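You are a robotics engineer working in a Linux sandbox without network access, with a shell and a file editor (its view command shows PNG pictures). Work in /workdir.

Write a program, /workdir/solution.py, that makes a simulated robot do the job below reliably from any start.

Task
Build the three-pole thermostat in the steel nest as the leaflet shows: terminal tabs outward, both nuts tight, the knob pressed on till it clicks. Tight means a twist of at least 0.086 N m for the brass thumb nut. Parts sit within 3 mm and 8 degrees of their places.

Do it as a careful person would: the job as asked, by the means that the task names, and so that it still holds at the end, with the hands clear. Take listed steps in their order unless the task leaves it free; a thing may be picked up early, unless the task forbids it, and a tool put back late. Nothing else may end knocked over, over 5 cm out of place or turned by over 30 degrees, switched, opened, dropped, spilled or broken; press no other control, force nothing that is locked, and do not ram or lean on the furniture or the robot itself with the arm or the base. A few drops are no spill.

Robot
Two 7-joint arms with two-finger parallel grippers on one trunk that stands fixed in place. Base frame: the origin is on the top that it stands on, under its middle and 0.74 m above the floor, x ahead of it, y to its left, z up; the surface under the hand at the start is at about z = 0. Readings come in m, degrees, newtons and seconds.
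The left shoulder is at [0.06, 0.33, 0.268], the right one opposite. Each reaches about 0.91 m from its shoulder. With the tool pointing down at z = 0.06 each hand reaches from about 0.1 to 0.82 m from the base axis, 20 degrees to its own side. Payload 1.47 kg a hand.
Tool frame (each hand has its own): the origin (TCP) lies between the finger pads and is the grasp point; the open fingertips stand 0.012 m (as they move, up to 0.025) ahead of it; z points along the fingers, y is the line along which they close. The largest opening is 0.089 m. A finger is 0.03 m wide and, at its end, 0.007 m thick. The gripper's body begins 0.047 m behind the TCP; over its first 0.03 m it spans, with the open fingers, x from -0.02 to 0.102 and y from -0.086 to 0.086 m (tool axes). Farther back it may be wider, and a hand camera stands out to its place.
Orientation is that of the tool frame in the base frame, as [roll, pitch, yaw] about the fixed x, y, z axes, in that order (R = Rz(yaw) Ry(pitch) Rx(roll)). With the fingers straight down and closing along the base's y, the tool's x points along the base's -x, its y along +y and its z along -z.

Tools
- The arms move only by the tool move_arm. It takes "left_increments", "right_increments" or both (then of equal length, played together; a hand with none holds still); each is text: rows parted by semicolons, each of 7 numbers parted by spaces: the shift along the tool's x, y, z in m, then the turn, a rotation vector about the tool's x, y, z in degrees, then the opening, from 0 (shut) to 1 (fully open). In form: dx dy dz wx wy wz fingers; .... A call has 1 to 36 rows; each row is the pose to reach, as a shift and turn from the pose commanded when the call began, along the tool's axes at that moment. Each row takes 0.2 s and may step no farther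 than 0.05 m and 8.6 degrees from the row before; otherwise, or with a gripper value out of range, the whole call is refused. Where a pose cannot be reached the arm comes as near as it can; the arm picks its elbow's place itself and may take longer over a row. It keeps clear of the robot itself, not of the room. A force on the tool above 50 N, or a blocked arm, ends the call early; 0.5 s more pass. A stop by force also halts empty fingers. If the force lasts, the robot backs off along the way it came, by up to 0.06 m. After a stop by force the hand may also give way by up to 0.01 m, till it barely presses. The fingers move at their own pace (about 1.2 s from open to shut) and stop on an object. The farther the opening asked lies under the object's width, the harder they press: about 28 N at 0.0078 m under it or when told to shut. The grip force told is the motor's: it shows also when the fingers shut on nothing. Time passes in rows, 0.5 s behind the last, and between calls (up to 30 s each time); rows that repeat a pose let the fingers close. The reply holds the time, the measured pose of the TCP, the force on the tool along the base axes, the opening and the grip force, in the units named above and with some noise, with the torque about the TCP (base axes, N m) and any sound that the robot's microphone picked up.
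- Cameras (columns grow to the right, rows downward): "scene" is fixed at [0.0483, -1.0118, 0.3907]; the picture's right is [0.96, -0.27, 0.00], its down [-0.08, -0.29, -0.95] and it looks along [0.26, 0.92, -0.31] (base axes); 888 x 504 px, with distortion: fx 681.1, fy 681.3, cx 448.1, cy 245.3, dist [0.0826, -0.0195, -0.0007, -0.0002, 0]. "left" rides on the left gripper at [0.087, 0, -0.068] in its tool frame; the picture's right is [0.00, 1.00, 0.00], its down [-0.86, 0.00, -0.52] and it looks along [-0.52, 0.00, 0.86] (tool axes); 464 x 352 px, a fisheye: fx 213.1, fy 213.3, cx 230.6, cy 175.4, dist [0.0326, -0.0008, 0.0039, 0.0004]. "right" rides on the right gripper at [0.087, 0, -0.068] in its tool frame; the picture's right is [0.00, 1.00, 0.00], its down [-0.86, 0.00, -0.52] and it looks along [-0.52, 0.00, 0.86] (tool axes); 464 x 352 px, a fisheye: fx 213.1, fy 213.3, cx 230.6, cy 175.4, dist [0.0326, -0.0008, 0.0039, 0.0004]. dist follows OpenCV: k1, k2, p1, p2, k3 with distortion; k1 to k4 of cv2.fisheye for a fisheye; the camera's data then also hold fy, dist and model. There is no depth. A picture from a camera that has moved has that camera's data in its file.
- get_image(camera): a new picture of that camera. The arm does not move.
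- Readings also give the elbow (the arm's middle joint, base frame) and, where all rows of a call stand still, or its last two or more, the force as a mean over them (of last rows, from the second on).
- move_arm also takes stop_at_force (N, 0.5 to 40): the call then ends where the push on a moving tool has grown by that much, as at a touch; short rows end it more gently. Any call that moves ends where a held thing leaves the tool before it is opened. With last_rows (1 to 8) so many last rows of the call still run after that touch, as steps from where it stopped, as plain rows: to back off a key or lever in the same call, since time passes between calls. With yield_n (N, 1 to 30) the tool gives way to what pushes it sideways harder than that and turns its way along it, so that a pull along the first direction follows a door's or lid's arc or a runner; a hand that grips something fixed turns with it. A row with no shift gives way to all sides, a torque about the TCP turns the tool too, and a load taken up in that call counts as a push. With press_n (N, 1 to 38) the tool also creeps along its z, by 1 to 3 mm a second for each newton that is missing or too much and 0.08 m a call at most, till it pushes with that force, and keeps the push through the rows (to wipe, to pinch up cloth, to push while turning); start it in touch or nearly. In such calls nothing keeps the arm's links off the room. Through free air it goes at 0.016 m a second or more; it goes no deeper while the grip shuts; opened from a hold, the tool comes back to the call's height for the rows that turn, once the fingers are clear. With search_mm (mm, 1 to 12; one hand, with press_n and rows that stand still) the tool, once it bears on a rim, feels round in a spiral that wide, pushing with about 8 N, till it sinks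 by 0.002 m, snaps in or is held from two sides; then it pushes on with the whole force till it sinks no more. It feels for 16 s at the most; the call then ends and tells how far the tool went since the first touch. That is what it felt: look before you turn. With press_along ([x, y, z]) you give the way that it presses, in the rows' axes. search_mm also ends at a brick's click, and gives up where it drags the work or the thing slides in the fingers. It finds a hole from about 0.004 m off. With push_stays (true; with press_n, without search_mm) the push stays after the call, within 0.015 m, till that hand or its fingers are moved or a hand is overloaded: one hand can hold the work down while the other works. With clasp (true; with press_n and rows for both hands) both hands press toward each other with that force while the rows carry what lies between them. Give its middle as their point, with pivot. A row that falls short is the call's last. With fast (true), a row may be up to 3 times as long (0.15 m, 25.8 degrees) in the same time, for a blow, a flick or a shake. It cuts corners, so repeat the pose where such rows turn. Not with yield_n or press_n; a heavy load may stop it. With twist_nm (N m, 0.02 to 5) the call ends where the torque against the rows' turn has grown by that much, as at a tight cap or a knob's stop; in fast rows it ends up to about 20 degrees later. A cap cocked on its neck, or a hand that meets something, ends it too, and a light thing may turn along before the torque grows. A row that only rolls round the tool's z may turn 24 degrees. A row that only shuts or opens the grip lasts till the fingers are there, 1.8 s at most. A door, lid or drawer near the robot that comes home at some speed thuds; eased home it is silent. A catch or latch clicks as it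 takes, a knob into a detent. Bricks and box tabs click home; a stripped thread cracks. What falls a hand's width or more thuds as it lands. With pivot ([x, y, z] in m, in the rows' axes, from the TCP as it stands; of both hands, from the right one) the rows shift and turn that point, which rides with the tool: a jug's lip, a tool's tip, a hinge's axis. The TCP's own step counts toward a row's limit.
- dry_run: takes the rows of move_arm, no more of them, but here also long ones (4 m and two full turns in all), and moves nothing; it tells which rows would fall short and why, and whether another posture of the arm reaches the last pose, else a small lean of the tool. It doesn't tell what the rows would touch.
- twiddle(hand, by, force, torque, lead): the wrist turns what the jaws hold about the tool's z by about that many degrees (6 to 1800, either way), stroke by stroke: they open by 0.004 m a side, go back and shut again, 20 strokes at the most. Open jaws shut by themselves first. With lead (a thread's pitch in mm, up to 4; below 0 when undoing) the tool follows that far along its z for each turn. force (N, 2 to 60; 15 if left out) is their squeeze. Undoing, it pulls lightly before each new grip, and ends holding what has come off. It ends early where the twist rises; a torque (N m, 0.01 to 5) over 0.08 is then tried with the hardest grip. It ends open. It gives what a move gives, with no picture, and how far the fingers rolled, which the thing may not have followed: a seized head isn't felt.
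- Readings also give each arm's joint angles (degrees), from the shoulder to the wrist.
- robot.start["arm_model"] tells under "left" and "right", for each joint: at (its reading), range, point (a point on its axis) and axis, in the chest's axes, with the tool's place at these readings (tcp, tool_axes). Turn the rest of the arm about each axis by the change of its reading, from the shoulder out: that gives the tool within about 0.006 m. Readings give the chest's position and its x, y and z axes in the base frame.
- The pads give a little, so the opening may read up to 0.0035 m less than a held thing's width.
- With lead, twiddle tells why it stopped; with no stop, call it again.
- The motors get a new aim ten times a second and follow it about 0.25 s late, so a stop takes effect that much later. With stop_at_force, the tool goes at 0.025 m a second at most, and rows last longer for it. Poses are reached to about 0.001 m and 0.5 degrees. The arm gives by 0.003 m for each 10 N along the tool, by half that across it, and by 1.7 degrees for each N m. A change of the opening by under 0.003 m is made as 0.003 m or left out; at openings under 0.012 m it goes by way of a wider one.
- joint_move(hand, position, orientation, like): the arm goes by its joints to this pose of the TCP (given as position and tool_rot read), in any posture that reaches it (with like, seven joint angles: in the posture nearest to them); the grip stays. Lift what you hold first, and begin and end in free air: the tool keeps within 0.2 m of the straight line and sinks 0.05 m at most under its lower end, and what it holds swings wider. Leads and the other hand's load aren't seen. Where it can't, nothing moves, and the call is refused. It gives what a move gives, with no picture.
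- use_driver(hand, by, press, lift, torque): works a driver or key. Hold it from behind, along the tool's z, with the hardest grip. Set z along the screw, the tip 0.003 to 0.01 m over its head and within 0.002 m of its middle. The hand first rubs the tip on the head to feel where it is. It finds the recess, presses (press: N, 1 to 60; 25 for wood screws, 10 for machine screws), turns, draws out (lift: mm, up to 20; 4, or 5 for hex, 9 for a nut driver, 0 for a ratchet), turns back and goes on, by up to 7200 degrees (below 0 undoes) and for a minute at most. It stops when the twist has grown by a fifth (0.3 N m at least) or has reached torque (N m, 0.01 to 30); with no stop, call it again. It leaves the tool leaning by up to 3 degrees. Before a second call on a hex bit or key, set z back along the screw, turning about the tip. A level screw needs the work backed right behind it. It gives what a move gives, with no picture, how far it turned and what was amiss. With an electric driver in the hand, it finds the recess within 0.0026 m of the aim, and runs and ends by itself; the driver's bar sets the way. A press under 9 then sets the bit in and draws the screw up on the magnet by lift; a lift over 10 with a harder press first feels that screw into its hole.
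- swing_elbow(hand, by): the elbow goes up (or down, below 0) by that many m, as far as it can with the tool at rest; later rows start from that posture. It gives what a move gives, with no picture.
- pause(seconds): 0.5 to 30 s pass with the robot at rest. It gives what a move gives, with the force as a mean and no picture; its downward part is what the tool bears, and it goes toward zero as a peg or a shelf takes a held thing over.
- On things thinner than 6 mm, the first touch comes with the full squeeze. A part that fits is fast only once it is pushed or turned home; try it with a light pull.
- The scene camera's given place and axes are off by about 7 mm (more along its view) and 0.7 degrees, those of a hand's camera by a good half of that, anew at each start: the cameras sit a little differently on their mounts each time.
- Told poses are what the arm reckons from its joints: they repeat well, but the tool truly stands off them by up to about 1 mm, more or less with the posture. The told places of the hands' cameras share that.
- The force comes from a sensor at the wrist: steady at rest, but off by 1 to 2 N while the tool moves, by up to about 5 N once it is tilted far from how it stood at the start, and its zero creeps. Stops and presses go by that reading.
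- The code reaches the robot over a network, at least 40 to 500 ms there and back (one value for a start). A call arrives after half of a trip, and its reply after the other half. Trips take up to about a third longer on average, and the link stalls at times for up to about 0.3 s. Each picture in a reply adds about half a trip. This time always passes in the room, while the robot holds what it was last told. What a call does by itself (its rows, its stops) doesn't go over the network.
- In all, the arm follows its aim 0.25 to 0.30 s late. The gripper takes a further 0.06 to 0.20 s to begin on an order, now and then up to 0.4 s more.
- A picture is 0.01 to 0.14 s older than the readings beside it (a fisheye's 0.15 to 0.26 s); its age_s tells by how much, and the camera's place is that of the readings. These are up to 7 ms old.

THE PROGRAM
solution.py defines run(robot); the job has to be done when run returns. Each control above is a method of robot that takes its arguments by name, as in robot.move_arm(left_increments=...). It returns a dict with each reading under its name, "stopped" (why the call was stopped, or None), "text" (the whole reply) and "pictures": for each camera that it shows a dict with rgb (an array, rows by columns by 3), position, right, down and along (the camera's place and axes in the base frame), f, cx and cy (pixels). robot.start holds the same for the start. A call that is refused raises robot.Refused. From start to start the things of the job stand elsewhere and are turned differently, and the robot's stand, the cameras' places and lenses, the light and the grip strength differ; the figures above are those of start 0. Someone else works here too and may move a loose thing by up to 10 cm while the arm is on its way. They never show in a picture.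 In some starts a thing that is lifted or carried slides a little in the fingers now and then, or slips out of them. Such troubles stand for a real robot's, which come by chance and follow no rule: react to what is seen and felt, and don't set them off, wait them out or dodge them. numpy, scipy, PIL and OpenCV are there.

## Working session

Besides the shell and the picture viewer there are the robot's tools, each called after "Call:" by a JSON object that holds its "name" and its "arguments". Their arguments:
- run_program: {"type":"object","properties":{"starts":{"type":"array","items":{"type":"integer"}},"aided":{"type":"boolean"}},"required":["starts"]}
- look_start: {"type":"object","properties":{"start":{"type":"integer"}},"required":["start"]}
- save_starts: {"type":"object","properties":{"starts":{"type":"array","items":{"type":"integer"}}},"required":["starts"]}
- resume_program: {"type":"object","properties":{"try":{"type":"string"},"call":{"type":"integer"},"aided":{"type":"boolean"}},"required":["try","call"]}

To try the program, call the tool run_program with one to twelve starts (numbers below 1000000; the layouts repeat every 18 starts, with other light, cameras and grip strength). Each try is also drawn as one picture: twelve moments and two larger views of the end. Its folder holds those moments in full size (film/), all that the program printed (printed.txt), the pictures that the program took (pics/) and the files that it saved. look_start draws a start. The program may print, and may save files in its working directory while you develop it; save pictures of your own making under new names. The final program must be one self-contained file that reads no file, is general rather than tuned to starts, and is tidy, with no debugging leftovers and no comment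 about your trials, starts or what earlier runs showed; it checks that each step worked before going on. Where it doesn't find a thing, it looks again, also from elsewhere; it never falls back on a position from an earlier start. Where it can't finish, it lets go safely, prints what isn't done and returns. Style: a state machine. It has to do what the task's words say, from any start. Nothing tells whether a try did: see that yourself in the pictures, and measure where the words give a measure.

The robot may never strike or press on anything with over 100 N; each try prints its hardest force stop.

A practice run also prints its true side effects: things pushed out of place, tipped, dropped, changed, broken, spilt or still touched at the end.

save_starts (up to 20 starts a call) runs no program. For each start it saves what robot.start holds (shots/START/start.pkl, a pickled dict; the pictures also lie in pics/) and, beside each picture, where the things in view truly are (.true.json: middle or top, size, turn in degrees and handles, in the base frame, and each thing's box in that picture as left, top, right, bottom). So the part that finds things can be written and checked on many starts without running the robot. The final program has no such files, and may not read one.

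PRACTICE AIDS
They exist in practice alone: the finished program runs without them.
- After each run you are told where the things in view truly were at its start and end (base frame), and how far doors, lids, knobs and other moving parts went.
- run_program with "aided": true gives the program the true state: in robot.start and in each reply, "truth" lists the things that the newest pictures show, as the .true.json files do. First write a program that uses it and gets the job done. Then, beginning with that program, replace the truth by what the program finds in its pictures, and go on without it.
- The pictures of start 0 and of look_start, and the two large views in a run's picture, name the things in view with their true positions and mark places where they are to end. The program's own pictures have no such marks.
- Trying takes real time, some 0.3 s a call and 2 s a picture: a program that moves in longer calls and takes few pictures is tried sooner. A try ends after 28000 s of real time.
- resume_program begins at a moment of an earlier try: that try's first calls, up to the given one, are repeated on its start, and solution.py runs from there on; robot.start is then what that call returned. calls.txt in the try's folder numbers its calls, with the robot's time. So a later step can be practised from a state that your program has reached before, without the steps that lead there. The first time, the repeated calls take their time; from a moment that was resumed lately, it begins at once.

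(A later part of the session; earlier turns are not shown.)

```bash
cd /workdir/dev; cat bench.py
```

```text
from steps import *
from itertools import islice
from scipy.spatial import KDTree

CLEAR, UPSET_RADIUS = 0.85, 200.0

Plan = namedtuple("Plan", "cost arm thing grip hold opening goal turn")
Plan.__doc__ = """How a thing is taken ('hold' is the tool's pose in its frame) and the pose that it is brought to.
'turn' is its yaw in its seat, or None if the goal is a place on the mat."""


def is_near(places, others, distance):
    """Whether the place, or each of the places, lies within the distance of any of the others."""
    offsets = places[..., None, :2] - np.reshape(others, (-1, 3))[:, :2]
    return np.any(np.linalg.norm(offsets, axis=-1) < distance, axis=-1)


def reach_of(view):
    return min(500.0, 2.0 * view.eye[2])


def leaflet_probes():
    """The leaflet's lower margin and the mat before it and beside its corners."""
    slope, x = np.array([0, np.cos(np.radians(55)), np.sin(np.radians(55))]), np.linspace(-1, 1, 24)
    groups = [(np.outer(200 * x, X) + 9 * slope, MATERIALS.index("paper"), 1), (np.outer(200 * x, X) - 9 * Y, MAT, 1)]
    for side in SIDES:
        groups += [(np.outer(201 * side + 3 * x, X) + np.outer(12 + 6 * x, slope), MATERIALS.index("paper"), 0.4),
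                   (np.outer(221 * side + 4 * x, X) + np.outer(-1 + 0 * x, Y), MAT, 0.4)]
    return Probes(groups)


def find_nest(views):
    found = []
    for view in views:
        scan = Scan(view, [])
        found += [scan.examine(NEST, pose, []) for pose in scan.candidates(NEST, [], 800)]
    return max((thing for thing in found if thing.score > SURE), key=lambda thing: thing.score, default=None)


def find_leaflet(views, nest):
    """The nest's pose with its y toward the leaflet, and the leaflet's pose; None if that is not seen."""
    probes, scans, best = leaflet_probes(), [Scan(view, []) for view in views], (0.7, None)
    places = np.array(list(product(np.arange(-180, 181, 6), np.arange(140, 301, 5), [0])), float)
    for half_turn, yaw in product((0, 180), (-5, -2.5, 0, 2.5, 5)):
        turned = nest.pose @ frame(yaw=half_turn)
        points = apply(turned, places[:, None] + probes.points @ rot(Z, yaw).T)
        likeness, seen = np.stack([scan.read(points, probes.material) for scan in scans], axis=1)
        scores = probes.score((likeness * seen).sum(0) / np.maximum(seen.sum(0), 1), seen.any(0))
        if scores.max() > best[0]:
            best = scores.max(), (turned, turned @ frame(places[np.argmax(scores)], yaw))
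    log("leaflet", best[0], best[1] and to_twist(inv(best[1][0]) @ best[1][1]))  #dev
    return best[1]


def find_load(view, load, width, others):
    """Where the held thing is; it may have slid down in the fingers."""
    about, slack = view.tool @ frame((0, 0, fingertip(width) - 3)), (0.3, 0.3, 2, 0.2, 0.7, 0.5)
    fits = {slide: fit([view], load.kind.solids, raised(view.tool @ load.pose, -slide), slack, others, about, (6, 4, 3, 2, 2))
            for slide in (0, 4, 8)}
    return fits[max(fits, key=lambda slide: fits[slide].quality - 0.02 * slide)]


class Bench:
    """What is known of the bench: the furniture, the assembly so far and the loose things."""

    def __init__(self, arms):
        self.arms, self.assembly, self.loose = arms, [], []
        self.furniture, self.furniture_cloud = [], np.zeros((0, 3))
        self.furnish(mast_model())
        self.spots, self.seen_from = np.zeros((0, 3)), np.zeros(0)
        self.shunned, self.upsets, self.suspects, self.inspected = [], [], [], []

    def furnish(self, solids):
        self.furniture += solids
        self.furniture_cloud = surface(self.furniture, 18.0)

    def lay_out(self, nest_pose, leaflet_pose):
        """Take in where the nest and the furniture stand, and list the spots where a part might lie."""
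        self.assembly = [Thing(NEST, nest_pose)]
        self.furnish(placed(leaflet_model(), leaflet_pose) + placed(board_model(), nest_pose))
        spots = apply(nest_pose, list(product(np.arange(-600, 601, 40), np.arange(-400, 401, 40), [8])))
        reach = np.min([np.linalg.norm((spots - arm.chain.shoulder)[:, :2], axis=1) for arm in self.arms], axis=0)
        free = gaps(self.fixed_solids, spots, 30) > 14
        self.spots = spots[free & (reach < 880) & (spots[:, 0] > -30)]
        self.seen_from = np.full(len(self.spots), np.inf)
        for arm in self.arms:
            arm.rest, arm.parked = self.resting_posture(arm), False

    def resting_posture(self, arm):
        """A posture in which the arm waits, drawn in and away from the nest."""
        shoulder, options = arm.chain.shoulder, []
        space = Space(arm, self.nest.cloud, self.furniture_cloud, self.other(arm).chain.shoulder[None])
        for outward, turn, height in product(range(-30, 51, 10), (0, 90, -90), (300, 370)):
            bearing = outward * np.sign(shoulder[1])
            tool = pointing_down(shoulder * (1, 1, 0) + 280 * rot(Z, bearing) @ X + height * Z, bearing + turn)
            cost, joints = space.cost(tool, FULL_OPENING, 0)
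            x, y, _ = apply(inv(self.nest.pose), tool[:3, 3])
            cost += abs(turn) / 30 + height / 20 - outward / 3 + max(0, 400 - np.hypot(x, y)) / 3
            options.append((cost if y < 340 else np.inf, joints))
        cost, joints = min(options, key=lambda option: option[0])
        return joints if np.isfinite(cost) else arm.joints

    @property
    def nest(self):
        return self.assembly[0]

    @property
    def fixed_solids(self):
        return self.furniture + solids_of(self.assembly) + [solid for arm in self.arms for solid in arm.column]

    @property
    def trays(self):
        return [thing for thing in self.loose if thing.kind in TRAYS]

    @property
    def parts(self):
        return [thing for thing in self.loose if thing.kind in PARTS]

    @property
    def wanted(self):
        return [kind for kind in PARTS if len(self.fitted(kind)) < kind.count]

    def fitted(self, kind):
        return [thing for thing in self.assembly if thing.kind is kind]

    def other(self, arm):
        return self.arms[1 - self.arms.index(arm)]

    def space(self, arm, without=None, travelling=False):
        """The room for an arm to work in while the other rests, or to travel in now, clear above the assembly."""
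        clouds, other = [thing.cloud for thing in self.assembly + self.loose if thing is not without], self.other(arm)
        if travelling:
            top = max(thing.cloud[:, 2].max() for thing in self.assembly)
            clouds.append(surface(placed([box("unknown", span(110), span(110), (0, top))], self.nest.pose), 9.0))
        limbs = surface(other.solids(other.joints if travelling else other.rest), 25.0)
        return Space(arm, np.concatenate(clouds), self.furniture_cloud, limbs, 8.0 * travelling)

    def seat(self, step):
        """Where the step's part is to sit, also if what takes it is still to come."""
        bases = self.fitted(step.base)
        return (bases[0].pose if bases else self.seat(step_for(step.base))) @ step.seat

    def from_nest(self, places):
        return np.linalg.norm((places - self.nest.place)[..., :2], axis=-1)

    def take_away(self, taken):
        """Strike a thing off the list, and whatever else was thought to lie in its place."""
        self.loose = self.trays + [thing for thing in self.parts if gaps(taken.solids, thing.cloud, 5).min() > 0]

    def forget(self, place, radius):
        """Count the spots round a place as not yet seen."""
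        self.seen_from[is_near(self.spots, [place], radius)] = np.inf

    def upset(self, kind, place):
        """Note that a part may have fallen near this place."""
        self.upsets.append((kind, place))
        self.inspected = [other for other in self.inspected if not is_near(other, [place], UPSET_RADIUS)]

    def is_upset(self, places):
        return is_near(places, [place for _, place in self.upsets], UPSET_RADIUS)

    def is_clear(self, thing):
        """Whether a part has been seen well enough to be sure how it lies."""
        return thing.score > CLEAR or thing.fallen or not self.is_upset(thing.place) or is_near(thing.place, self.inspected, 6)

    def expect(self, kind):
        """The places where a missing part is likeliest; the spots round them count as not yet seen."""
        upsets = [place for other, place in self.upsets if other is kind]
        homes = [tray.place for tray in self.trays if tray.kind.solids[0].material == kind.home]
        for place in upsets + homes:
            self.forget(place, UPSET_RADIUS if upsets else 90)
        return upsets + homes or [self.nest.place]

    def in_the_way(self, arm, view):
        other = self.other(arm)
        return other.solids(other.joints) + (placed(arm.load.solids, view.tool) if arm.load else [])

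    def take_in(self, arm, view, expected=None):
        """Bring the list of loose things up to date with a view; returns the expected one as it shows there."""
        self.loose = [thing for thing in self.loose if thing is not expected]
        fallen = [thing for thing in self.loose if thing.fallen]
        scan, reach = Scan(view, self.fixed_solids + self.in_the_way(arm, view) + solids_of(fallen)), reach_of(view)
        seen = np.all([scan.shows(self.spots + 22 * offset, reach) for offset in (X, Y, -X, -Y)], axis=0)
        self.seen_from[seen] = np.minimum(self.seen_from, np.linalg.norm(self.spots - view.eye, axis=1))[seen]
        self.merge(scan, TRAYS, [], reach)
        scan.cover([solid for tray in self.trays for solid in tray.solids[1:]])
        self.loose = self.trays + [thing for thing in self.parts if thing.kind in self.wanted]
        found = self.merge(scan, self.wanted, self.trays, reach)
        return expected and self.find_again(scan, expected, found)

    def find_again(self, scan, expected, found):
        for thing in found:
            if np.linalg.norm(thing.place - expected.place) < 0.5 * expected.kind.radius + 10:
                return thing if thing.kind is expected.kind else None
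        thing = scan.examine(expected.kind, expected.pose, self.trays)
        log("second look", show([thing]), thing.info)  #dev
        if thing.score < 0.8 * SURE:
            return None
        self.loose.append(thing)
        return thing

    def add_suspects(self, arm, view, kind):
        """List whatever looks like a fallen part of this kind and is not known as something else."""
        known = self.assembly[1:] + [thing for thing in self.parts if self.is_clear(thing)]
        scan = Scan(view, self.furniture + self.in_the_way(arm, view) + solids_of(known))
        for place in scan.patches(kind, self.trays + [self.nest], reach_of(view)):
            listed = self.inspected + self.suspects + [thing.middle for thing in known]
            if self.is_upset(place) and not is_near(place, listed, 0.5 * kind.radius + 5):
                self.suspects.append(place)

    def study(self, spot, kind, views):
        """Replace what was thought to lie at the spot by what the views show there: this kind or one like it."""
        replaced = [thing for thing in self.parts if is_near(thing.middle, [spot], 6 if self.is_clear(thing) else 14)]
        self.loose = [thing for thing in self.loose if thing not in replaced]
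        others, supports = solids_of(self.parts + self.assembly[1:]), self.trays + [self.nest]
        kinds = [other for other in self.wanted if other.solids[0].material == kind.solids[0].material]
        thing = views and find_anyhow([Scan(view, others) for view in views], kinds, spot, supports, others + solids_of(supports))
        log("studied", spot, len(views), thing and (show([thing]), tilt_of(thing.pose).round(), thing.middle))  #dev
        if not thing or thing.score < 0.55:
            self.inspected.append(spot)
            self.loose += [thing for thing in replaced if thing.score > 0.75 and not thing.fallen]
            return
        floor = floor_under(thing.place[None], self.trays)[0][0]
        thing.fallen, thing.pixel = tilt_of(thing.pose) > 7 or thing.place[2] > floor + 3, 0.7
        if not thing.fallen:
            thing.pose = frame((*thing.middle[:2], floor), yaw_of(thing.pose))
        self.take_away(thing)
        self.loose.append(thing)
        self.inspected.append(thing.place)

    def still_lies(self, thing, view):
        """Whether the view shows the fallen thing in its place, which is then corrected."""
        others = solids_of([other for other in self.loose + self.assembly if other is not thing])
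        found = fit([view], thing.kind.solids, thing.pose, (1, 1, 0.01, 0.01, 0.01, 1), others, reaches=(4, 3, 2, 2))
        log("lies", to_twist(inv(frame(thing.place)) @ found.pose @ inv(thing.pose) @ frame(thing.place)), found.quality, found.count)  #dev
        thing.pose = found.pose
        return found.quality > 0.45 or found.count < 8

    def merge(self, scan, kinds, trays, reach):
        """Drop the things that the scan belies and add those that it shows anew or more finely."""
        old = {thing: scan.colour(thing, trays) for thing in self.loose if thing.kind in kinds and not thing.fallen}
        belied = [thing for thing, colour in old.items() if colour < 0.33 and scan.shows(thing.cloud, reach).mean() > 0.7]
        self.loose = [thing for thing in self.loose if thing not in belied]
        found = scan.things(kinds, trays, reach)
        for new in found:
            rivals = [thing for thing in self.loose if thing in old and (thing.kind is new.kind and new.kind in TRAYS or
                      gaps(thing.solids, new.cloud, 5).min() < 1)]
            if all(new.score > thing.score * (new.pixel / thing.pixel) ** 0.5 - 0.12 or old[thing] < 0.45 for thing in rivals):
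                self.loose = [thing for thing in self.loose if thing not in rivals] + [new]
        return [thing for thing in found if thing in self.loose]

    def register(self, view, base, others):
        """How far off the assembly stands in this view; the base part's own play is taken up as well."""
        solids = solids_of(self.assembly)
        whole = fit([view], solids, frame(), (2, 2, 0.5, 0.15, 0.15, 1), others, frame(base.place))
        if whole.quality < 0.4:
            raise Trouble("the assembly does not look as it should")
        rest = placed(solids_of([thing for thing in self.assembly if thing is not base]), whole.pose) + others
        part = fit([view], base.kind.solids, whole.pose @ base.pose, (0.3, 0.3, 0.1, 0.02, 0.02, 0.3), rest, reaches=(3, 2, 2))
        log("register", to_twist(inv(frame(base.place)) @ whole.pose @ frame(base.place)), whole.quality, whole.count, "base", to_twist(inv(whole.pose @ base.pose) @ part.pose), part.quality, part.count)  #dev
        if base is not self.nest:
            base.pose = inv(whole.pose) @ part.pose
        return whole.pose

    def next_spot(self, hints):
        """The spot nearest to the hints that has not been seen well, and a height to look at it from."""
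        if not np.any(self.seen_from > 320):
            self.forget(self.nest.place, np.inf)
        closely = self.is_upset(self.spots) | np.all(self.seen_from <= 470)
        unseen = self.seen_from > np.where(closely, 320, 470)
        distance = np.min([np.linalg.norm(self.spots - hint, axis=1) for hint in hints], axis=0)
        nearest = np.argmin(np.where(unseen, distance, np.inf))
        self.seen_from[is_near(self.spots, [self.spots[nearest]], 60)] = 320
        return self.spots[nearest], 160 if closely[nearest] else 250

    def over_nest(self, arm, height):
        """A pose over the empty nest, with the fingers closing along its length if they can."""
        space, options = self.space(arm), []
        for yaw in range(0, 360, 15):
            tool = self.nest.pose @ pointing_down(10 * rot(Z, yaw) @ X + height * Z, yaw)
            cost, joints = space.cost(tool, FULL_OPENING, 0)
            if np.isfinite(cost) and not self.is_shunned(arm, tool):
                options.append((cost + self.effort(arm, tool, joints) + abs(wrap(yaw - 90, 180)), tool))
        if not options:
            raise Trouble(f"the {arm.name} hand does not reach the nest")
        return min(options, key=lambda option: option[0])[1]

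    def is_shunned(self, arm, tool):
        """Whether the arm has already failed at this pose."""
        return any(arm is other and np.linalg.norm((tool - pose)[:2, 3]) < 25 and apart(tool, pose)[1] < 12
                   for other, pose in self.shunned)

    def effort(self, arm, tool, joints):
        """The cost of getting an arm from where it is to a posture."""
        change = np.linalg.norm(tool[:2, 3] - arm.pose[:2, 3]) / 30 + apart(tool, arm.pose)[1] / 12
        crossing = max(0, -tool[1, 3] * np.sign(arm.chain.shoulder[1]) - 120) / 8
        return min(change, 15) + abs(joints[6] - arm.joints[6]) / 30 + crossing + 15 * arm.parked

    def viewpoint(self, spot, height, turn=0.0):
        """An arm and a pose from which it sees the spot well, or None."""
        for leans in ((0,), (25, -20), (45,)):
            options = []
            for arm in self.arms:
                space = self.space(arm)
                for yaw, lean in product(np.arange(0, 360, 30.0) + turn, leans):
                    tool = pointing_down(spot, yaw, lean) @ frame((0, 0, -height))
                    cost, joints = space.cost(tool, FULL_OPENING, 0)
                    if np.isfinite(cost) and not self.is_shunned(arm, tool):
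                        options.append((cost + self.effort(arm, tool, joints), arm, tool))
            if options:
                return min(options, key=lambda option: option[0])[1:]
        return None

    def close_up(self, spot, eyes):
        """An arm and a pose from which it sees the spot from near by and from another side than the eyes, or None."""
        options = []
        for arm in self.arms:
            space = self.space(arm)
            for yaw, lean, distance in product(range(0, 360, 20), (-20, 0), (65, 120)):
                tool = pointing_down(spot + 5 * Z, yaw, lean) @ frame((0, 0, -distance))
                cost, joints = space.cost(tool, FULL_OPENING, 0)
                turn = min([120] + [abs(wrap(yaw - np.degrees(np.arctan2(*(eye - spot)[1::-1])))) for eye in eyes])
                if np.isfinite(cost) and turn > 30 and not self.is_shunned(arm, tool):
                    options.append((cost + 2 * self.effort(arm, tool, joints) + lean + distance - turn, arm, tool))
        return min(options, key=lambda option: option[0])[1:] if options else None

    def picks(self, thing, grips, leans):
        """All ways to take the thing, as plans that lack their goal."""
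        for arm in self.arms:
            space = self.space(arm, without=thing)
            for grip, lean in product(grips, leans):
                for yaw, (slack, extra) in product(grip.yaws, ((14, 0), (7, 15))):
                    hold, opening = tool_for(grip, yaw, lean), min(grip.width + slack, FULL_OPENING)
                    tool = thing.pose @ hold
                    if self.is_shunned(arm, tool) or lean and gaps(placed(hand_volume(opening), hold), thing.kind.cloud, 5).min() < 0.3:
                        continue
                    cost, joints = space.cost(tool, opening, max(60, thing.kind.height + 25 - grip.tip))
                    if np.isfinite(cost):
                        cost += extra + abs(lean) + self.effort(arm, tool, joints)
                        yield Plan(cost, arm, thing, grip, hold, opening, None, None), joints, space

    def plan(self, step, things):
        """The best plan for one of the things: to its seat if that can be done, else to a handier place."""
        things = sorted(things, key=lambda thing: -thing.score)
        standing, fallen = ([thing for thing in things if thing.fallen == flag] for flag in (False, True))
        for plans in ((self.plan_to_seat(step, thing) for thing in standing if thing.kind is step.kind),
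                      (self.plan_to_shift(step if thing.kind is step.kind else step_for(thing.kind), thing) for thing in standing[:3]),
                      map(self.plan_to_right, fallen)):
            plans = [plan for plan in plans if plan]
            if plans:
                return min(plans, key=lambda plan: plan.cost - 60 * plan.thing.score)
        return None

    def plan_to_seat(self, step, thing):
        """The easiest way to take the thing and seat it in the same grip, or None."""
        seat, plans = self.seat(step), []
        for turn in range(0, 360, step.kind.period or 90):
            grip = step.grip._replace(shift=step.grip.shift * np.cos(np.radians(turn)))
            for plan, joints, space in self.picks(thing, [grip], (0,)):
                yaw = turn if step.kind.period else turn + yaw_of(pointing_down(Z, 0) @ inv(plan.hold))
                goal = seat @ frame(yaw=yaw)
                cost, end = space.cost(raised(goal @ plan.hold, step.short + 1), grip.width + step.release, 80)
                if np.isfinite(cost) and not self.is_shunned(plan.arm, goal @ plan.hold):
                    cost += plan.cost + abs(end[6] - joints[6]) / 12 + 20 * (turn % 180 > 0)
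                    plans.append(plan._replace(cost=cost, goal=goal, turn=yaw))
        return min(plans, key=lambda plan: plan.cost, default=None)

    def plan_to_shift(self, step, thing):
        """The easiest way to take the thing anyhow and put it where it can be taken properly, or None."""
        for leans in ((0,), (15, -15, 30, -30), (45, -42)):
            picks = [plan for plan, _, _ in self.picks(thing, [step.grip], leans)]
            picks += [plan._replace(cost=plan.cost + 25) for plan, _, _ in self.picks(thing, SPARE_GRIPS[thing.kind], leans)]
            for plan in sorted(picks, key=lambda plan: plan.cost)[:4]:
                for goal in islice(self.free_places(plan, thing.pose[:3, :3]), 8):
                    loose, self.loose = self.loose, [other for other in self.loose if other is not thing]
                    onward, self.loose = self.plan_to_seat(step, Thing(thing.kind, goal)), loose
                    if onward:
                        return plan._replace(goal=goal)
        return None

    def plan_to_right(self, thing):
        """The easiest way to take a fallen thing and put it on the bare mat, upright if that can be done; or None."""
        spaces = [self.space(arm, without=thing) for arm in self.arms]
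        floor = floor_under(thing.place[None], self.trays)[0][0]
        for slack in (9, 4):
            options = []
            for (cost, tool, width, rotation), space in product(pinches(thing, spaces[0].things, floor, slack), spaces):
                awkward, joints = space.cost(tool, width + slack, 50)
                if np.isfinite(awkward) and not self.is_shunned(space.arm, tool):
                    cost += awkward / 2 + self.effort(space.arm, tool, joints)
                    grip, hold = Grip(ALL_ROUND, width, 0), inv(thing.pose) @ tool
                    options.append((Plan(cost, space.arm, thing, grip, hold, width + slack, None, None), rotation))
            for plan, rotation in sorted(options, key=lambda option: option[0].cost)[:20]:
                for goal in self.free_places(plan, rotation):
                    return plan._replace(goal=goal)
        return None

    def free_places(self, plan, rotation):
        """Poses on the bare mat, the handiest first, in which the plan's grip can put its thing down."""
        kind, space = plan.thing.kind, self.space(plan.arm, without=plan.thing)
        spots = self.spots[np.isfinite(self.seen_from)] * (1, 1, 0)
        obstacles = np.concatenate([space.things, surface(self.fixed_solids, 18.0)])
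        room = KDTree(obstacles[obstacles[:, 2] < 250, :2]).query(spots[:, :2])[0] - kind.radius
        room[self.from_nest(spots) < 110 + kind.radius] = 0
        costs = np.linalg.norm(spots - plan.thing.place, axis=1) + self.from_nest(spots)
        costs += 3 * abs(np.linalg.norm((spots - plan.arm.chain.shoulder)[:, :2], axis=1) - 450) - 8 * np.minimum(room, 60)
        for spot in spots[np.argsort(np.where(room > 25, costs, np.inf))[:min(8, np.sum(room > 25))]]:
            goals = [kind.resting(spot, rot(Z, turn) @ rotation) for turn in range(-135, 181, 45)]
            options = [(space.cost(goal @ plan.hold, plan.opening, 70)[0] + apart(goal, plan.thing.pose)[1] / 10, goal) for goal in goals]
            yield from (goal for cost, goal in sorted(options, key=lambda option: option[0]) if cost < 75)
```

```bash
cd /workdir/dev; cat arm.py space.py steps.py kinds.py
```

```text
from kinds import *
from devlog import *

FULL_OPENING = 88.9
FREE_STEP, CARRYING_STEP = 35.0, 16.0
GIVE = 0.5


class Trouble(Exception):
    """Something did not go as planned."""


class Link:
    """The robot, its newest readings and what it has heard."""

    def __init__(self, robot):
        self.robot, self.latest, self.sounds = robot, robot.start, []

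    def call(self, control, **arguments):
        """Use one of the robot's controls; returns why it was stopped, or None."""
        try:
            self.latest = getattr(self.robot, control)(**arguments)
        except self.robot.Refused as refusal:
            raise Trouble(f"{control} was refused: {refusal}") from None
        self.sounds += [line for line in self.latest["text"].splitlines() if line.startswith("heard")]
        log_call(self, control, arguments)  #dev
        return self.latest["stopped"]

    def heard(self, sound):
        return any(sound in line for line in self.sounds)


def apart(a, b):
    """The distance and the angle between two poses."""
    twist = to_twist(inv(a) @ b)
    return np.linalg.norm(twist[:3]), np.linalg.norm(twist[3:])


def line(start, end, step):
    """Evenly spaced poses that lead from the start to the end."""
    distance, angle = apart(start, end)
    count, twist = int(max(distance / step, angle / 7)) + 1, to_twist(inv(start) @ end)
    return [start @ from_twist(twist * k / count) for k in range(1, count + 1)]


class Arm:
    """One arm with its gripper and camera. 'load' is the thing it holds, posed in the tool's frame."""

    def __init__(self, link, name):
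        start = link.robot.start
        self.link, self.name, self.first_picture = link, name, start["pictures"][name]
        self.chain = Chain(start["arm_model"][name], np.array(start["chest position"]) * 1000)
        u, _, vt = np.linalg.svd(np.array([self.first_picture[axis] for axis in ("right", "down", "along")]).T)
        self.mount = inv(self.pose) @ frame(np.array(self.first_picture["position"]) * 1000, rotation=u @ vt)
        self.aim, self.opening, self.load = self.pose, FULL_OPENING, None
        self.column, self.rest, self.parked = column_model(*self.chain.shoulder), self.joints, True

    def reading(self, key):
        return np.array(self.link.latest[f"{self.name}_{key}"], float)

    @property
    def pose(self):
        turn = Rotation.from_euler("xyz", self.reading("tool_rot"), degrees=True)
        return frame(self.reading("position") * 1000, rotation=turn.as_matrix())

    @property
    def joints(self):
        return self.reading("joint angles")

    @property
    def width(self):
        return float(self.reading("gripper_width")) * 1000

    @property
    def force(self):
        return self.reading("wrist_force")

    def limbs(self, joints):
        """The upper arm, the forearm and the wrist as solids."""
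        links, points = self.chain.links(joints), self.chain.points
        elbow, wrist, flange = (apply(links[j], points[j]) for j in (3, 4, 6))
        shoulder = points[0] + 170 * unit(elbow - points[0])
        return [rod("unknown", 130, shoulder, elbow + 60 * unit(elbow - shoulder)),
                rod("unknown", 140, elbow, wrist + 45 * unit(wrist - elbow)), rod("unknown", 130, wrist, flange)]

    def solids(self, joints):
        return self.column + self.limbs(joints) + placed(hand_volume(FULL_OPENING), self.chain.forward(joints))

    def follow(self, poses, **options):
        """Play the poses as rows; returns why the motion was stopped, or None."""
        for first in range(0, len(poses), 22):
            rows, before = poses[first:first + 22], self.aim
            numbers = [[*(to_twist(inv(before) @ T) / (1000, 1000, 1000, 1, 1, 1)), self.opening / FULL_OPENING]
                       for T in rows]
            text = ";".join(" ".join(f"{value:.5f}" for value in row) for row in numbers)
            stopped = self.link.call("move_arm", **{f"{self.name}_increments": text}, **options)
            if stopped and "row's line" not in stopped:
                self.aim = self.pose
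                return stopped
            if stopped or "press_n" in options:
                way = unit((rows[-1] - before)[:3, 3]) if stopped else before[:3, 2]
                self.aim = frame(way * (way @ (self.pose - before)[:3, 3])) @ before
                return stopped
            self.aim = rows[-1]
            if apart(before, self.aim)[0] > 3:
                self.track()
        return None

    def track(self):
        """Rows count from the commanded pose, which is not told: keep the idea of it near the readings."""
        distance, angle = apart(self.aim, self.pose)
        gain = 0.3 if distance < 2.2 and angle < 1.5 else 1.0
        self.aim = self.aim @ from_twist(gain * to_twist(inv(self.aim) @ self.pose))

    def move(self, poses):
        """Play the poses through free air and come to rest."""
        stopped = self.follow(poses + poses[-1:] * 2)
        if stopped:
            raise Trouble(stopped)

    def go(self, target):
        self.move(line(self.aim, target, CARRYING_STEP if self.load else FREE_STEP))

    def feel(self, target, force, step=1.5):
        """Move slowly to the target, or till the push has grown by the force; tells whether it touched."""
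        return self.follow(line(self.aim, target, step) + [target], stop_at_force=force) is not None

    def press(self, force):
        """Push along the fingers for a moment and ease off again; returns the pose under the push."""
        self.follow([self.aim] * 4, press_n=force)
        pushed, eased = self.pose, self.aim
        self.aim = eased @ frame(GIVE * force * Z)
        self.follow([eased] * 2)
        return pushed

    def grip(self, opening):
        self.opening = float(np.clip(opening, 0, FULL_OPENING))
        self.follow([self.aim] * 3)

    def use(self, control, **arguments):
        """Use a control that leaves the hand at a pose of its own choosing."""
        stopped = self.link.call(control, hand=self.name, **arguments)
        self.aim = self.pose
        return stopped

    def swing(self, target, posture):
        """Take up a posture at the target, if the robot knows a way there."""
        angles = Rotation.from_matrix(target[:3, :3]).as_euler("xyz", degrees=True)
        try:
            stopped = self.use("joint_move", position=(target[:3, 3] / 1000).tolist(), orientation=angles.tolist(),
                               like=posture.tolist())
        except Trouble:
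            return
        if stopped:
            raise Trouble(stopped)
        self.aim = target
        self.track()

    def view_of(self, picture):
        return View(picture, self.pose, self.mount, finger_model(self.width) + knuckle_model(self.width))

    def look(self):
        reply = self.link.robot.get_image(camera=self.name)
        view = self.view_of(reply["pictures"][self.name])
        keep(view, self, reply.get("truth"))  #dev
        return view

    def calibrate(self, background):
        """Find how the camera sits on its mount from the fingers' outline at three openings."""
        views, twist = [], np.zeros(6)
        for opening in (FULL_OPENING, 56, 24):
            self.grip(opening)
            views.append((self.look(), self.width))
        for reach in (14, 10, 7, 5, 4, 3, 2, 2):
            levers, measures = [], []
            for view, width in views:
                view.pose, view.hand = view.tool @ self.mount @ from_twist(twist), placed(knuckle_model(width), view.tool)
                edges = visible_edges(view, placed(finger_model(width), view.tool), background)
                measures.append(measure(view, edges, reach))
                levers.append(-leverage(edges, view.pose))
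            offset, weight = np.hstack(measures)
            twist += robust_step(np.vstack(levers), offset, weight, (4, 4, 4, 0.3, 0.3, 0.3), twist, 0.25 * reach)
        log("cal", self.name, twist, np.mean((abs(offset) < 1) & (weight > 0.1)), len(offset))  #dev
        if np.mean((abs(offset) < 1) & (weight > 0.1)) < 0.7:
            raise Trouble(f"the {self.name} camera does not show the fingers clearly")
        self.mount = self.mount @ from_twist(twist)
        views[-1][0].hand += placed(finger_model(self.width), self.pose)
        return views[-1][0]
from arm import *

ROLLS = np.arange(-170.0, 171.0)
ROOMY, PASSING = 12.0, np.array([7, 5, -10, -5])
LEVELS = (52, 100, 135, 200, 280)


def posture_cost(q):
    """How awkward each posture is: a swung elbow, a twisted forearm, a joint near its end."""
    beyond = np.stack([abs(q[:, 0]) - 100, q[:, 3] - 155, 55 - q[:, 3], abs(q[:, 6]) - 135])
    return 0.3 * (abs(q[:, 2]) + abs(q[:, 4])) + np.maximum(beyond, 0).sum(0)


class Space:
    """The points that one arm has to keep clear of: those of the things closely, and nowhere beneath them;
    those of the furniture, the other arm and its own column with a margin each."""

    def __init__(self, arm, things, furniture, other_arm, leeway=0.0):
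        overhang = things[things[:, 2] > 50][::2]
        self.things = np.concatenate([things] + [overhang - depth * Z for depth in (15, 30, 45)])
        self.obstacles = (self.things, 0), (furniture, 14), (other_arm, 55), (surface(arm.column, 18.0), 7)
        self.arm, self.leeway, self.known = arm, leeway, {}

    def room(self, solids):
        """The room between the solids and each sort of obstacle, beyond its margin."""
        reach = np.array([abs(s.pose[:3, :3]) @ s.half for s in solids]) + ROOMY
        middles = np.array([s.pose[:3, 3] for s in solids])
        low, high, rooms = (middles - reach).min(0), (middles + reach).max(0), []
        for points, margin in self.obstacles:
            near = points[np.all((points > low - margin) & (points < high + margin), axis=1)]
            rooms.append(gaps(solids, near, ROOMY + margin).min() - margin if len(near) else ROOMY)
        return np.array(rooms)

    def limb_room(self, joints):
        limbs = self.arm.limbs(joints)
        return np.minimum(self.room(limbs), (lowest(limbs) - 10, 99, 99, 99)) + (0, 0, 0, 18)

    def wrist_height(self, joints):
        """How high the limbs would stay if the hand came straight down to the bench from this posture."""
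        return lowest(self.arm.limbs(joints)) - min(self.arm.chain.forward(joints)[2, 3], 170) + 25

    def posture(self, tool):
        """The easiest joint angles for the tool's pose that keep the limbs clear, with their cost."""
        key = tool.round(2).tobytes()
        guard()  #dev
            self.known[key] = self.easiest(self.arm.chain.postures(tool, ROLLS))

    def easiest(self, q):
        q = q[(abs(q[:, 2]) < 100) & (abs(q[:, 4]) < 110) & (q[:, 3] > 36) & (q[:, 3] < 172) & (abs(q[:, 6]) < 160)]
        for _ in range(6):
            if not len(q):
                break
            costs = posture_cost(q)
            best = q[np.argmin(costs)]
            if self.wrist_height(best) > 28 and self.limb_room(best).min() > -self.leeway:
                return best, costs.min()
            q = q[abs(q - best).max(1) > 14]
        return None, np.inf

    def cost(self, tool, opening, rise):
        """How awkward it is to work at this pose and to come down to it from a height; infinite if impossible."""
        hand = placed(hand_volume(opening), tool)
        joints, cost = self.posture(tool)
        room = self.room(hand).min() if np.isfinite(cost) and lowest(hand[:2]) > 0 and lowest(hand[2:]) > 2 else -1
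        above = raised(tool, rise)
        if room < 0.3 or self.posture(above)[0] is None or self.room(placed(hand_volume(opening), above)).min() < 0:
            return np.inf, joints
        return cost + 2.5 * (ROOMY - room), joints

    def sweep(self, start, end):
        """Closely spaced postures on the way from one to another."""
        poses = self.arm.chain.forward(np.linspace(start, end, 9))
        distance, angle = 8 * np.max([apart(a, b) for a, b in zip(poses, poses[1:])], axis=0)
        return np.linspace(start, end, int(max(distance / CARRYING_STEP, angle / 6.5)) + 2)

    def room_at(self, joints, hand):
        """The room round the hand and the limbs in a posture, and how low the hand reaches."""
        solids = placed(hand, self.arm.chain.forward(joints))
        return np.minimum(self.room(solids), self.limb_room(joints)), lowest(solids)

    def is_free(self, postures, hand, margins=PASSING):
        """Whether the way keeps the margins and stays above the loose things; it may be as tight as its ends."""
        for room, height in (self.room_at(joints, hand) for joints in (postures[0], postures[-1])):
            margins = np.minimum(margins, room - 2 + (99 * (height < LEVELS[2] - 8), 0, 0, 0))
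        way = (self.room_at(joints, hand) for a, b in zip(postures, postures[1:]) for joints in self.sweep(a, b))
        return all(np.all(room >= margins) and height > LEVELS[0] - 10 for room, height in way)

    def stops_over(self, tool, hand):
        """Poses straight above the tool's from which it may travel, with their postures, the lowest first."""
        rises = sorted({max(0.0, level - lowest(placed(hand, tool))) for level in LEVELS})
        stops = [(raised(tool, rise), self.posture(raised(tool, rise))[0]) for rise in rises]
        if tool is self.arm.aim and rises[0] == 0:
            stops[0] = tool, self.arm.joints
        return [stop for stop in stops if stop[1] is not None]

    def route(self, goal, hand):
        """The stops of a free way from above the hand to above the goal, if need be with the hand drawn in."""
        pairs = list(product(self.stops_over(self.arm.aim, hand), self.stops_over(goal, hand)))
        pairs.sort(key=lambda pair: pair[0][0][2, 3] + pair[1][0][2, 3] + 0.5 * abs(pair[0][0][2, 3] - pair[1][0][2, 3]))
        foot = self.arm.chain.shoulder * (1, 1, 0)
        for hub in (None, (370, 300), (370, 180), (280, 360)):
            for first, last in pairs:
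                hubs = [pointing_down(foot + hub[0] * unit(T[:3, 3] * (1, 1, 0) - foot) + hub[1] * Z,
                                      yaw_of(T @ frame(rotation=rot(X, 180.0)))) for T, _ in (first, last) if hub]
                stops = [first, *((T, self.posture(T)[0]) for T in hubs), last]
                if all(q is not None for _, q in stops) and self.is_free([q for _, q in stops], hand):
                    return zip(*stops)
        raise Trouble(f"no free way for the {self.arm.name} hand")

    def travel(self, goal, opening):
        """Take the hand up, across and down to the goal, with the fingers at the opening when it is there."""
        arm = self.arm
        hand = hand_volume(arm.width) + (arm.load.solids if arm.load else hand_volume(opening))
        route, postures = self.route(goal, hand)
        log("route", arm.name, *[T[:3, 3].round() for T in route], postures[-1].round())  #dev
        arm.parked = False
        if apart(route[0], arm.aim)[0] >= 1:
            arm.go(route[0])
        arm.opening = opening
        way = np.concatenate([self.sweep(a, b)[1:] for a, b in zip(postures, postures[1:])])
        poses = [*arm.chain.forward(way)[:-1:1 if arm.load else 2], route[-1]]
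        arm.move([T for a, b in zip([arm.aim] + poses, poses) for T in line(a, b, 48.0)])
        if apart(arm.pose, route[-1])[0] > 4 or abs(arm.joints - postures[-1]).max() > 30 or self.wrist_height(arm.joints) < 22:
            log("posture off by", (arm.joints - postures[-1]).round(), apart(arm.pose, route[-1]))  #dev
            if self.is_free([arm.joints, postures[-1]], hand, PASSING + 4):
                arm.swing(route[-1], postures[-1])
        if apart(arm.aim, goal)[0] > 1.5:
            arm.go(goal)
        distance, angle = apart(arm.pose, goal)
        if distance > 4 or angle > 3 or self.wrist_height(arm.joints) < 15:
            raise Trouble(f"the {arm.name} hand does not get there")
from space import *

Grip = namedtuple("Grip", "yaws width tip x shift", defaults=(0.0, 0.0))
Grip.__doc__ = "The fingers close along y, turned by a yaw, 'tip' above the foot; the pads stand aside by the shift."
ACROSS, ALONG, ALL_ROUND = (0, 180), (90, 270), tuple(range(0, 360, 15))

Step = namedtuple("Step", "name kind base seat entry grip release short", defaults=(0.0,))
Step.__doc__ = """One part to fit. Its seat is given in the frame of the base, the part that takes it. The last
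'entry' millimetres of its way down are guided, and the fingers may have to let go 'short' of the seat."""

SPARE_GRIPS = {
    BODY: [Grip(ALONG, 82, 4), *(Grip(ALL_ROUND, 8.5, 32, PILLAR_X * side) for side in SIDES)],
    TERMINAL: [Grip(ACROSS, 10, 10), Grip(ALONG, 10, 6)],
    BRIDGE: [Grip(ACROSS, 14, 23), Grip(ALONG, 12, 16)],
    YOKE: [Grip(ACROSS, 24, 2, shift=10 * side) for side in SIDES],
    CAPSULE: [Grip(ALL_ROUND, 32.4, 8.5)],
    BRACKET: [Grip(ALL_ROUND, 6, 16)],
    NUT: [Grip(ALL_ROUND, 16, 2.5, shift=8 * side) for side in SIDES],
    KNOB: [Grip(ALL_ROUND, 28, 13)],
}


def leaflet_steps():
    steps = [Step("switch body", BODY, NEST, frame((0, 0, NEST_TOP)), 7, Grip(ACROSS, 54, 6), 10)]
    for x, y in product((-1, 1, 0), SIDES):
        grip = Grip(ACROSS, 10, 10, shift=7 * x * y) if x else Grip(ACROSS, 10, 12.5)
        seat = frame((PITCH * x, PITCH * y, POCKET_FLOOR), 90 + 90 * y)
        steps.append(Step(f"terminal {len(steps)}", TERMINAL, BODY, seat, 7, grip, 3.5, 0 if x else 4.5))
    for number, x in enumerate((0, 1, -1), 1):
        seat = frame((PITCH * x, 0, POCKET_FLOOR))
        steps.append(Step(f"bridge {number}", BRIDGE, BODY, seat, 7, Grip(ACROSS, 14, 23, shift=5 * x), 3.5))
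    steps += [Step("yoke", YOKE, BODY, frame((0, 0, 39)), 33, Grip(ACROSS, 24, 2), 8),
              Step("capsule", CAPSULE, YOKE, frame((0, 0, 5)), 4, Grip(ACROSS, 32.4, 8.5), 6),
              Step("bracket", BRACKET, BODY, frame((0, 0, 56)), 10, Grip(ACROSS, 40, 2), 8)]
    for number, x in enumerate(SIDES, 1):
        steps.append(Step(f"nut {number}", NUT, BRACKET, frame((PILLAR_X * x, 0, 8)), 8, Grip(ALL_ROUND, 16, 2.5), 8, 4.9))
    return steps + [Step("knob", KNOB, BRACKET, frame((0, 0, 19.7)), 12, Grip(ALL_ROUND, 28, 6), 10, 1.8)]


def tool_for(grip, yaw, lean=0.0):
    """The tool's pose in the part's frame. A leaning finger takes the part with its lower corner."""
    height = grip.tip + 5.5 * abs(np.sin(np.radians(lean)))
    tip = pointing_down(grip.x * X + grip.shift * rot(Z, yaw % 180) @ X + height * Z, yaw, lean)
    return tip @ frame((11 * np.sign(lean), 0, -fingertip(grip.width)))


def jaw_faces(solid):
    """The pairs of faces by which a solid can be pinched: a frame with y across them, and the half sizes in it."""
    if solid.shape == "box":
        return [(np.roll(solid.pose[:3, :3], k, axis=1), np.roll(solid.half, k)) for k in range(3)]
    R, (radius, _, half_height) = solid.pose[:3, :3], solid.half
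    level = np.degrees(np.arctan2(R[2, 1], R[2, 0]))
    sides = [(R @ rot(Z, level + turn), np.array([2.5, radius, half_height])) for turn in (0, 45, 90, 135)]
    return sides + [(R @ rot(X, 90.0), np.array([0.7 * radius, half_height, 0.7 * radius]))]


def releases(thing, tool):
    """How the part may be put down out of this grip, as (cost, tool's rotation): upright, less tilted or as it is."""
    leans, yaw, options = range(-45, 76, 5), yaw_of(tool @ frame(rotation=rot(X, 180.0))), []
    tools = [pointing_down((0, 0, 0), yaw, lean) for lean in leans]
    poses = [turned @ inv(tool) @ thing.pose for turned in tools]
    ends = ndimage.maximum_filter1d(thing.kind.settled(poses), 3)
    for lean, turned, pose, end in list(zip(leans, tools, poses, ends))[1:-1]:
        change, fall = apart(tool, turned)[1], abs(tilt_of(pose) - end)
        if end < max(6, tilt_of(thing.pose) - 30) and fall < 40:
            options.append((1.5 * fall + (80 + end / 2) * (end > 6) + max(0, lean - 55), turned))
        elif change < 2.6 or lean == 0:
            options.append((250 + change, turned))
    return options


def pinches(thing, obstacles, floor, slack):
    """Grips on a fallen part: their cost, the tool's pose, the width and the part's rotation when it is put down."""
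    shifts = np.array(list(product(range(-20, 21), [0], range(-10, 17))), float)
    for (R, half), side, lean in product(jaw_faces(thing.solids[0]), SIDES, range(-40, 71, 10)):
        across, width = side * R[:, 1], 2 * half[1]
        if abs(across[2]) > 0.65 or not 5 < width < FULL_OPENING - slack:
            continue
        across = unit(across * (1, 1, abs(across[2]) > 0.12))
        down = unit(across[2] * across - Z)
        tip = frame(thing.solids[0].pose[:3, 3], rotation=np.stack([np.cross(across, down), across, down], 1) @ rot(Y, lean))
        tool, hand = tip @ frame((0, 0, -fingertip(width))), hand_volume(width + slack)
        face = (square_grid(0, 4, 2 / 9)[..., [0, 2, 1]] * half).reshape(-1, 3) @ R.T @ tip[:3, :3] - shifts[:, None]
        area = 4 * half[0] * half[2]
        bite = area * np.clip(np.minimum(14 - abs(face[..., 0]), -1 - face[..., 2]) / 2, 0, 1).mean(1)
        bite *= (1 - np.linalg.norm(shifts - 5 * Z, axis=1) / 200) / min(20, 0.7 * area)
        bite[lowest(placed(hand, tool)) + shifts @ tool[2, :3] < floor + 0.5] = 0
        own = surface(thing.solids[1:], 2.0)
        own = own[abs(apply(inv(tool), own)[:, 1]) > width / 2 + 0.5]
        for solids, points in ((hand_volume(width), np.concatenate([own + k * down for k in (0, 4, 8)])), (hand, obstacles)):
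            points = apply(inv(tool), points[gaps(placed(solids[:6], tool), points, 28) < 28])
            usable = np.flatnonzero(bite >= 1)
            room = gaps(solids[:6], (points - shifts[usable, None]).reshape(-1, 3), 1).reshape(len(usable), len(points))
            bite[usable[room.min(1, initial=1) < 0.8]] = 0
        for cost, turned in releases(thing, tool):
            below = apply(turned @ inv(tool), thing.cloud)[:, 2].min() + 0.5 - lowest(placed(hand, turned))
            bites = np.where(shifts @ turned[2, :3] > below, bite, 0)
            if bites.max() >= 1:
                cost += abs(lean) / 4 + 60 * abs(across[2]) + 60 / min(bites.max(), 3)
                yield cost, tool @ frame(shifts[np.argmax(bites)]), width, (turned @ inv(tool) @ thing.pose)[:3, :3]


STEPS = leaflet_steps()


def step_for(kind):
    return next(step for step in STEPS if step.kind is kind)
from find import *

NEST = Kind("nest", nest_model(), 180)
TRAYS = Kind("blue tray", tray_model("blue", 168, 134), 180), Kind("yellow tray", tray_model("yellow", 168, 114), 180)
BODY = Kind("body", body_model(), 180)
TERMINAL = Kind("terminal", terminal_model(), 360, 6, "blue", ((35, 0), (90, 90), (90, 180), (90, 270), (138, 0)))
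BRIDGE = Kind("bridge", bridge_model(), 180, 3, "yellow", ((49, 0), (90, 90), (147, 0)))
YOKE = Kind("yoke", yoke_model(), 180)
CAPSULE = Kind("capsule", capsule_model(), 360)
BRACKET = Kind("bracket", bracket_model(), 180)
NUT = Kind("nut", nut_model(), 0, 2, rests=((90, 0),))
KNOB = Kind("knob", knob_model(), 0, rests=((107, 0),))
PARTS = (BODY, TERMINAL, BRIDGE, YOKE, CAPSULE, BRACKET, NUT, KNOB)
```

```bash
cd /workdir/dev; cat xrec.py; grep -n "== choose capsule" /workdir/runs/027_start4/log.txt | head -3; awk '/== choose capsule/{f=1} f' /workdir/runs/027_start4/log.txt | grep -v "  q \[" | cut -c1-200 | head -90
```

```text
from job import *
DROPS = {"terminal 1": 1, "terminal 4": 1, "bridge 1": 1, "bridge 3": 1, "nut 1": 1, "nut 2": 1, "knob": 1}
class Dropper(Job):
    def carry(self):
        arm, bench, rng = self.arm, self.bench, self.rng
        if DROPS.get(self.step.name) and arm.load.kind is self.step.kind and not self.plan.thing.fallen:
            DROPS[self.step.name] -= 1
            arm.go(raised(arm.aim, rng.uniform(100, 136) - arm.aim[2, 3]))
            way = (bench.nest.place - arm.aim[:3, 3]) * (1, 1, 0); far = np.linalg.norm(way); way = rot(Z, rng.uniform(-40, 40)) @ way / far
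            arm.go(frame(way * rng.uniform(0, np.clip(far - 130, 1, 130))) @ arm.aim)
            arm.opening = arm.width + rng.choice([4, 12])
            log("DROPPING", self.step.name, arm.aim[:3, 3])
            arm.move(line(arm.aim, frame(way * 30) @ arm.aim @ frame(yaw=rng.uniform(-15, 15)), 16))
            arm.grip(0)
            raise Trouble("let go on purpose")
        return super().carry()
def run(robot):
    DEV["file"] = open("log.txt", "w")
    job = Dropper(robot); DEV["job"] = job
    job.rng = np.random.default_rng(int(robot.start["right_joint angles"][0] * 10) % 1000)
    job.run(job.orient)
875: 621 1455.2 == choose capsule
 621 1455.2 == choose capsule
 621 1455.2 blue(327,32,74|0.87) yell(489,-66,97|0.88) knob(517,-241,0|0.85) caps(406,-315,103|0.90) nut(216,-340,0|0.99) brac(232,-216,103|0.96)
 621 1455.2 == approach capsule
 621 1455.2 plan right caps(406,-315,103|0.90) (32.4, 8.5, 0.0, 0.0) 46.40 cost 39.62 0 [ 380.47 -200.55   55.77    0.     -0.02  -89.85] leans -0.00 -0.00
 621 1455.2 route right [ 379. -198.  124.] [ 406. -315.  123.] [  1. -14.   1. 151.   0.  44.  79.]
 626 1466.2       picture 111_approach wall 1433 cpu 247
 626 1466.2 shown caps(407,-316,102|0.88) (0.9, 0.85, 459)
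 626 1466.2 == grasp capsule
 629 1471.9       ~ move_arm {'stop_at_force': 9} z 33.7 F [0.1, -0.3, -0.4] w 46.2 []
 630 1473.9 width 32.30 tool off [ 0.24 -0.08 -0.51  0.   -0.   -0.21]
 630 1473.9 == carry capsule
 630 1473.9 route right [ 407. -316.  133.] [ 380. -200.  134.] [ 23. -16.  -1. 150.  -0.  46. -68.]
 634 1485.4 == align capsule
 635 1485.4       picture 112_align wall 1450 cpu 248
 635 1485.4 true load off [-0.41  0.43 -0.25] yaw 0.10 h 16.00
 635 1485.4 held [ 0.15 -0.1  -1.02 -0.03  0.41 -0.12] 0.77 429
 635 1485.4 register [-1.44  1.94 -0.26 -0.05  0.04 -0.13] 0.89 516 base [-0.07  0.02  0.04 -0.    0.    0.09] 0.97 101
 635 1485.4 correction [ 1.69  1.06 17.07  0.06  0.37 -0.09]
 635 1485.4 == insert capsule
 637 1491.5       ~ move_arm {'stop_at_force': 6} z 89.2 F [-0.1, -0.3, 0.7] w 32.3 ["stopped in row 15 (right hand): the force on the tool changed by as much as was asked; the commanded pose now lies
 638 1493.1       ~ move_arm {'press_n': 8} z 88.9 F [-1.2, -1.7, 8.4] w 32.3 []
 639 1494.3 touch [0. 0.] lift 0.2: 1.2 0.9 1.4 off [-0.4   0.22] F [ 0.  -0.5  0.6]
 639 1494.3 == release capsule
 641 1497.3 == check capsule
 642 1497.3       picture 113_check wall 1464 cpu 249
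 642 1497.3 register [-1.15  1.83 -0.22  0.01 -0.08 -0.22] 0.89 531 base [-0.12 -0.09  0.01  0.    0.   -0.1 ] 0.97 86
 642 1497.3 seated [-0.54  0.04  1.04 -0.17  0.54 -0.3 ] 0.85 419
 642 1497.3 == go_on capsule
 642 1497.3 == choose bracket
 642 1497.3 blue(327,32,74|0.87) yell(489,-66,97|0.88) knob(517,-241,0|0.85) nut(216,-340,0|0.99) brac(232,-216,103|0.96)
 642 1497.3 == approach bracket
 642 1497.3 plan right brac(232,-216,103|0.96) (40, 2, 0.0, 0.0) 54 cost 90.36 0 [ 380.47 -200.54   67.77    0.     -0.02  -89.85] leans 0.00 0.00
 642 1497.3 route right [ 379. -198.  123.] [ 232. -216.   77.] [ -28. -102.   74.  172.   75.  104. -123.]
 644 1503.7 posture off by [ 64.  58. -79.   8. -81. -60.  56.] (0.7638555863088223, 0.2255492992195938)
 645 1503.7       picture 114_approach wall 1469 cpu 249
 645 1503.7 shown brac(232,-217,103|0.96) (0.94, 0.98, 238)
 645 1503.7 == approach bracket
 645 1503.7 plan right brac(232,-217,103|0.96) (40, 2, 0.0, 0.0) 54 cost 98.93 0 [ 380.47 -200.54   67.77    0.     -0.02  -89.85] leans -0.00 -0.00
 645 1503.7 route right [ 232. -217.   77.] [ 232. -217.   77.] [ -29. -104.   74.  172.   76.  106.   56.]
 647 1512.9 posture off by [ 41.  57. -43.   6. -46. -58.  34.] (0.7461258405649462, 0.23754189903168726)
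 648 1512.9       picture 115_approach wall 1476 cpu 250
 648 1512.9 shown brac(233,-220,103|0.96) (0.94, 0.98, 234)
 648 1512.9 == grasp bracket
 651 1521.5       ~ move_arm {'stop_at_force': 9} z 25.8 F [0.3, -0.3, -0.4] w 54.1 []
 652 1523.3 width 40.10 tool off [-0.02 -0.43  0.15  0.1  -0.    0.16]
 652 1523.3 == carry bracket
 652 1523.3 route right [ 233. -220.   78.] [ 380. -201.  126.] [ 23. -15.  -1. 151.  -0.  44. -68.]
 655 1532.8       ~ move_arm {} z 135.9 F [0.4, -0.2, -0.4] w 6.8 ['stopped in row 8 (right hand): the held thing left the tool; the commanded pose is now the measured one']
 655 1532.8 TROUBLE stopped in row 8 (right hand): the held thing left the tool; the commanded pose is now the measured one
 655 1532.8 == recover bracket
 659 1538.7       picture 116_recover wall 1498 cpu 251
 659 1538.7 true tilted [('caps', [251, -83, 8], 176), ('brac', [200, -155, 11], 127)]
 659 1538.7 == choose bracket
 659 1538.7 blue(327,32,74|0.87) yell(489,-66,97|0.88) knob(517,-241,0|0.85) nut(218,-342,0|0.73)
 659 1538.7 == search bracket
 659 1538.7 search [ 300.9 -198.9    8. ] 160 True
 659 1538.7 route right [ 372. -197.  150.] [ 301. -199.  168.] [ 28. -36.   1. 159.   1.  57. -39.]
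 660 1543.3 posture off by [ 71. -37. -58.  -5. -55.  31.  49.] (0.31627195710563966, 0.3162277298936417)
 662 1545.8       picture 117_search wall 1503 cpu 251
 662 1545.8 suspects [[23.0, -218.0, -1.0], [108.0, -343.0, -1.0], [190.0, -156.0, -1.0]]
 662 1545.8 == choose bracket
 662 1545.8 blue(327,32,74|0.87) yell(489,-66,97|0.88) knob(517,-241,0|0.85) nut(218,-342,0|0.73)
 662 1545.8 == inspect bracket
 662 1545.8 route right [ 301. -199.  168.] [ 201. -136.   68.] [ 57. -11.  -2. 157.  -2.  54.  -3.]
 665 1551.7       picture 118_inspect wall 1509 cpu 253
 665 1551.7 route right [ 201. -136.   68.] [ 211. -163.  116.] [ 35. -31.  -2. 165.  18.  60.  43.]
 669 1560.5       picture 119_inspect wall 1516 cpu 255
 669 1560.5 route right [ 211. -164.  116.] [ 211. -148.  116.] [ 43. -21.   1. 156.   9.  64.  18.]
 673 1568.2       picture 120_inspect wall 1523 cpu 256
 673 1568.2 studied [ 190.   -155.75   -1.  ] 3 ('brac(160,-188,3|0.24)', 173.0, array([ 161.57, -189.23,   23.08]))
 673 1568.2 == choose bracket
 673 1568.2 blue(327,32,74|0.87) yell(489,-66,97|0.88) knob(517,-241,0|0.85) nut(218,-342,0|0.73)
 673 1568.2 == inspect bracket
 673 1568.2 studied [ 107.7  -343.33   -1.  ] 0 []
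 673 1568.2 == choose bracket
 673 1568.2 blue(327,32,74|0.87) yell(489,-66,97|0.88) knob(517,-241,0|0.85) nut(218,-342,0|0.73)
 673 1568.2 == inspect bracket
 673 1568.2 route right [ 211. -148.   68.] [  34. -199.   68.] [ 27. -90.  72. 172.  63. 110. -27.]
 675 1578.7 posture off by [ 35.  43. -39.   5. -30. -41.  30.] (0.7848726416869939, 0.4272083824548423)
 677 1580.4       picture 121_inspect wall 1535 cpu 261
 677 1580.4 route right [  34. -199.   68.] [   6. -204.   68.] [ 67. -79.  73. 172.  54.  90. -64.]
 679 1587.7 posture off by [ 29.  35. -38.   4. -35. -27.  31.] (0.4536480536008734, 0.14142134726242775)
 681 1589.3       picture 122_inspect wall 1542 cpu 263
 681 1589.3 route right [   6. -204.   68.] [  19. -196.   68.] [ 55. -59.  62. 172.  46.  79. -33.]
 685 1596.8       picture 123_inspect wall 1550 cpu 265
 685 1596.8 studied [  23.18 -218.36   -1.  ] 3 ('brac(48,-253,-80|0.23)', 173.0, array([  49.35, -251.81,   18.87]))
 685 1596.8 == choose bracket
 685 1596.8 blue(327,32,74|0.87) yell(489,-66,97|0.88) knob(517,-241,0|0.85) nut(218,-342,0|0.73)
 685 1596.8 == search bracket
 685 1596.8 search [ 380.69 -118.69    8.  ] 160 True
```

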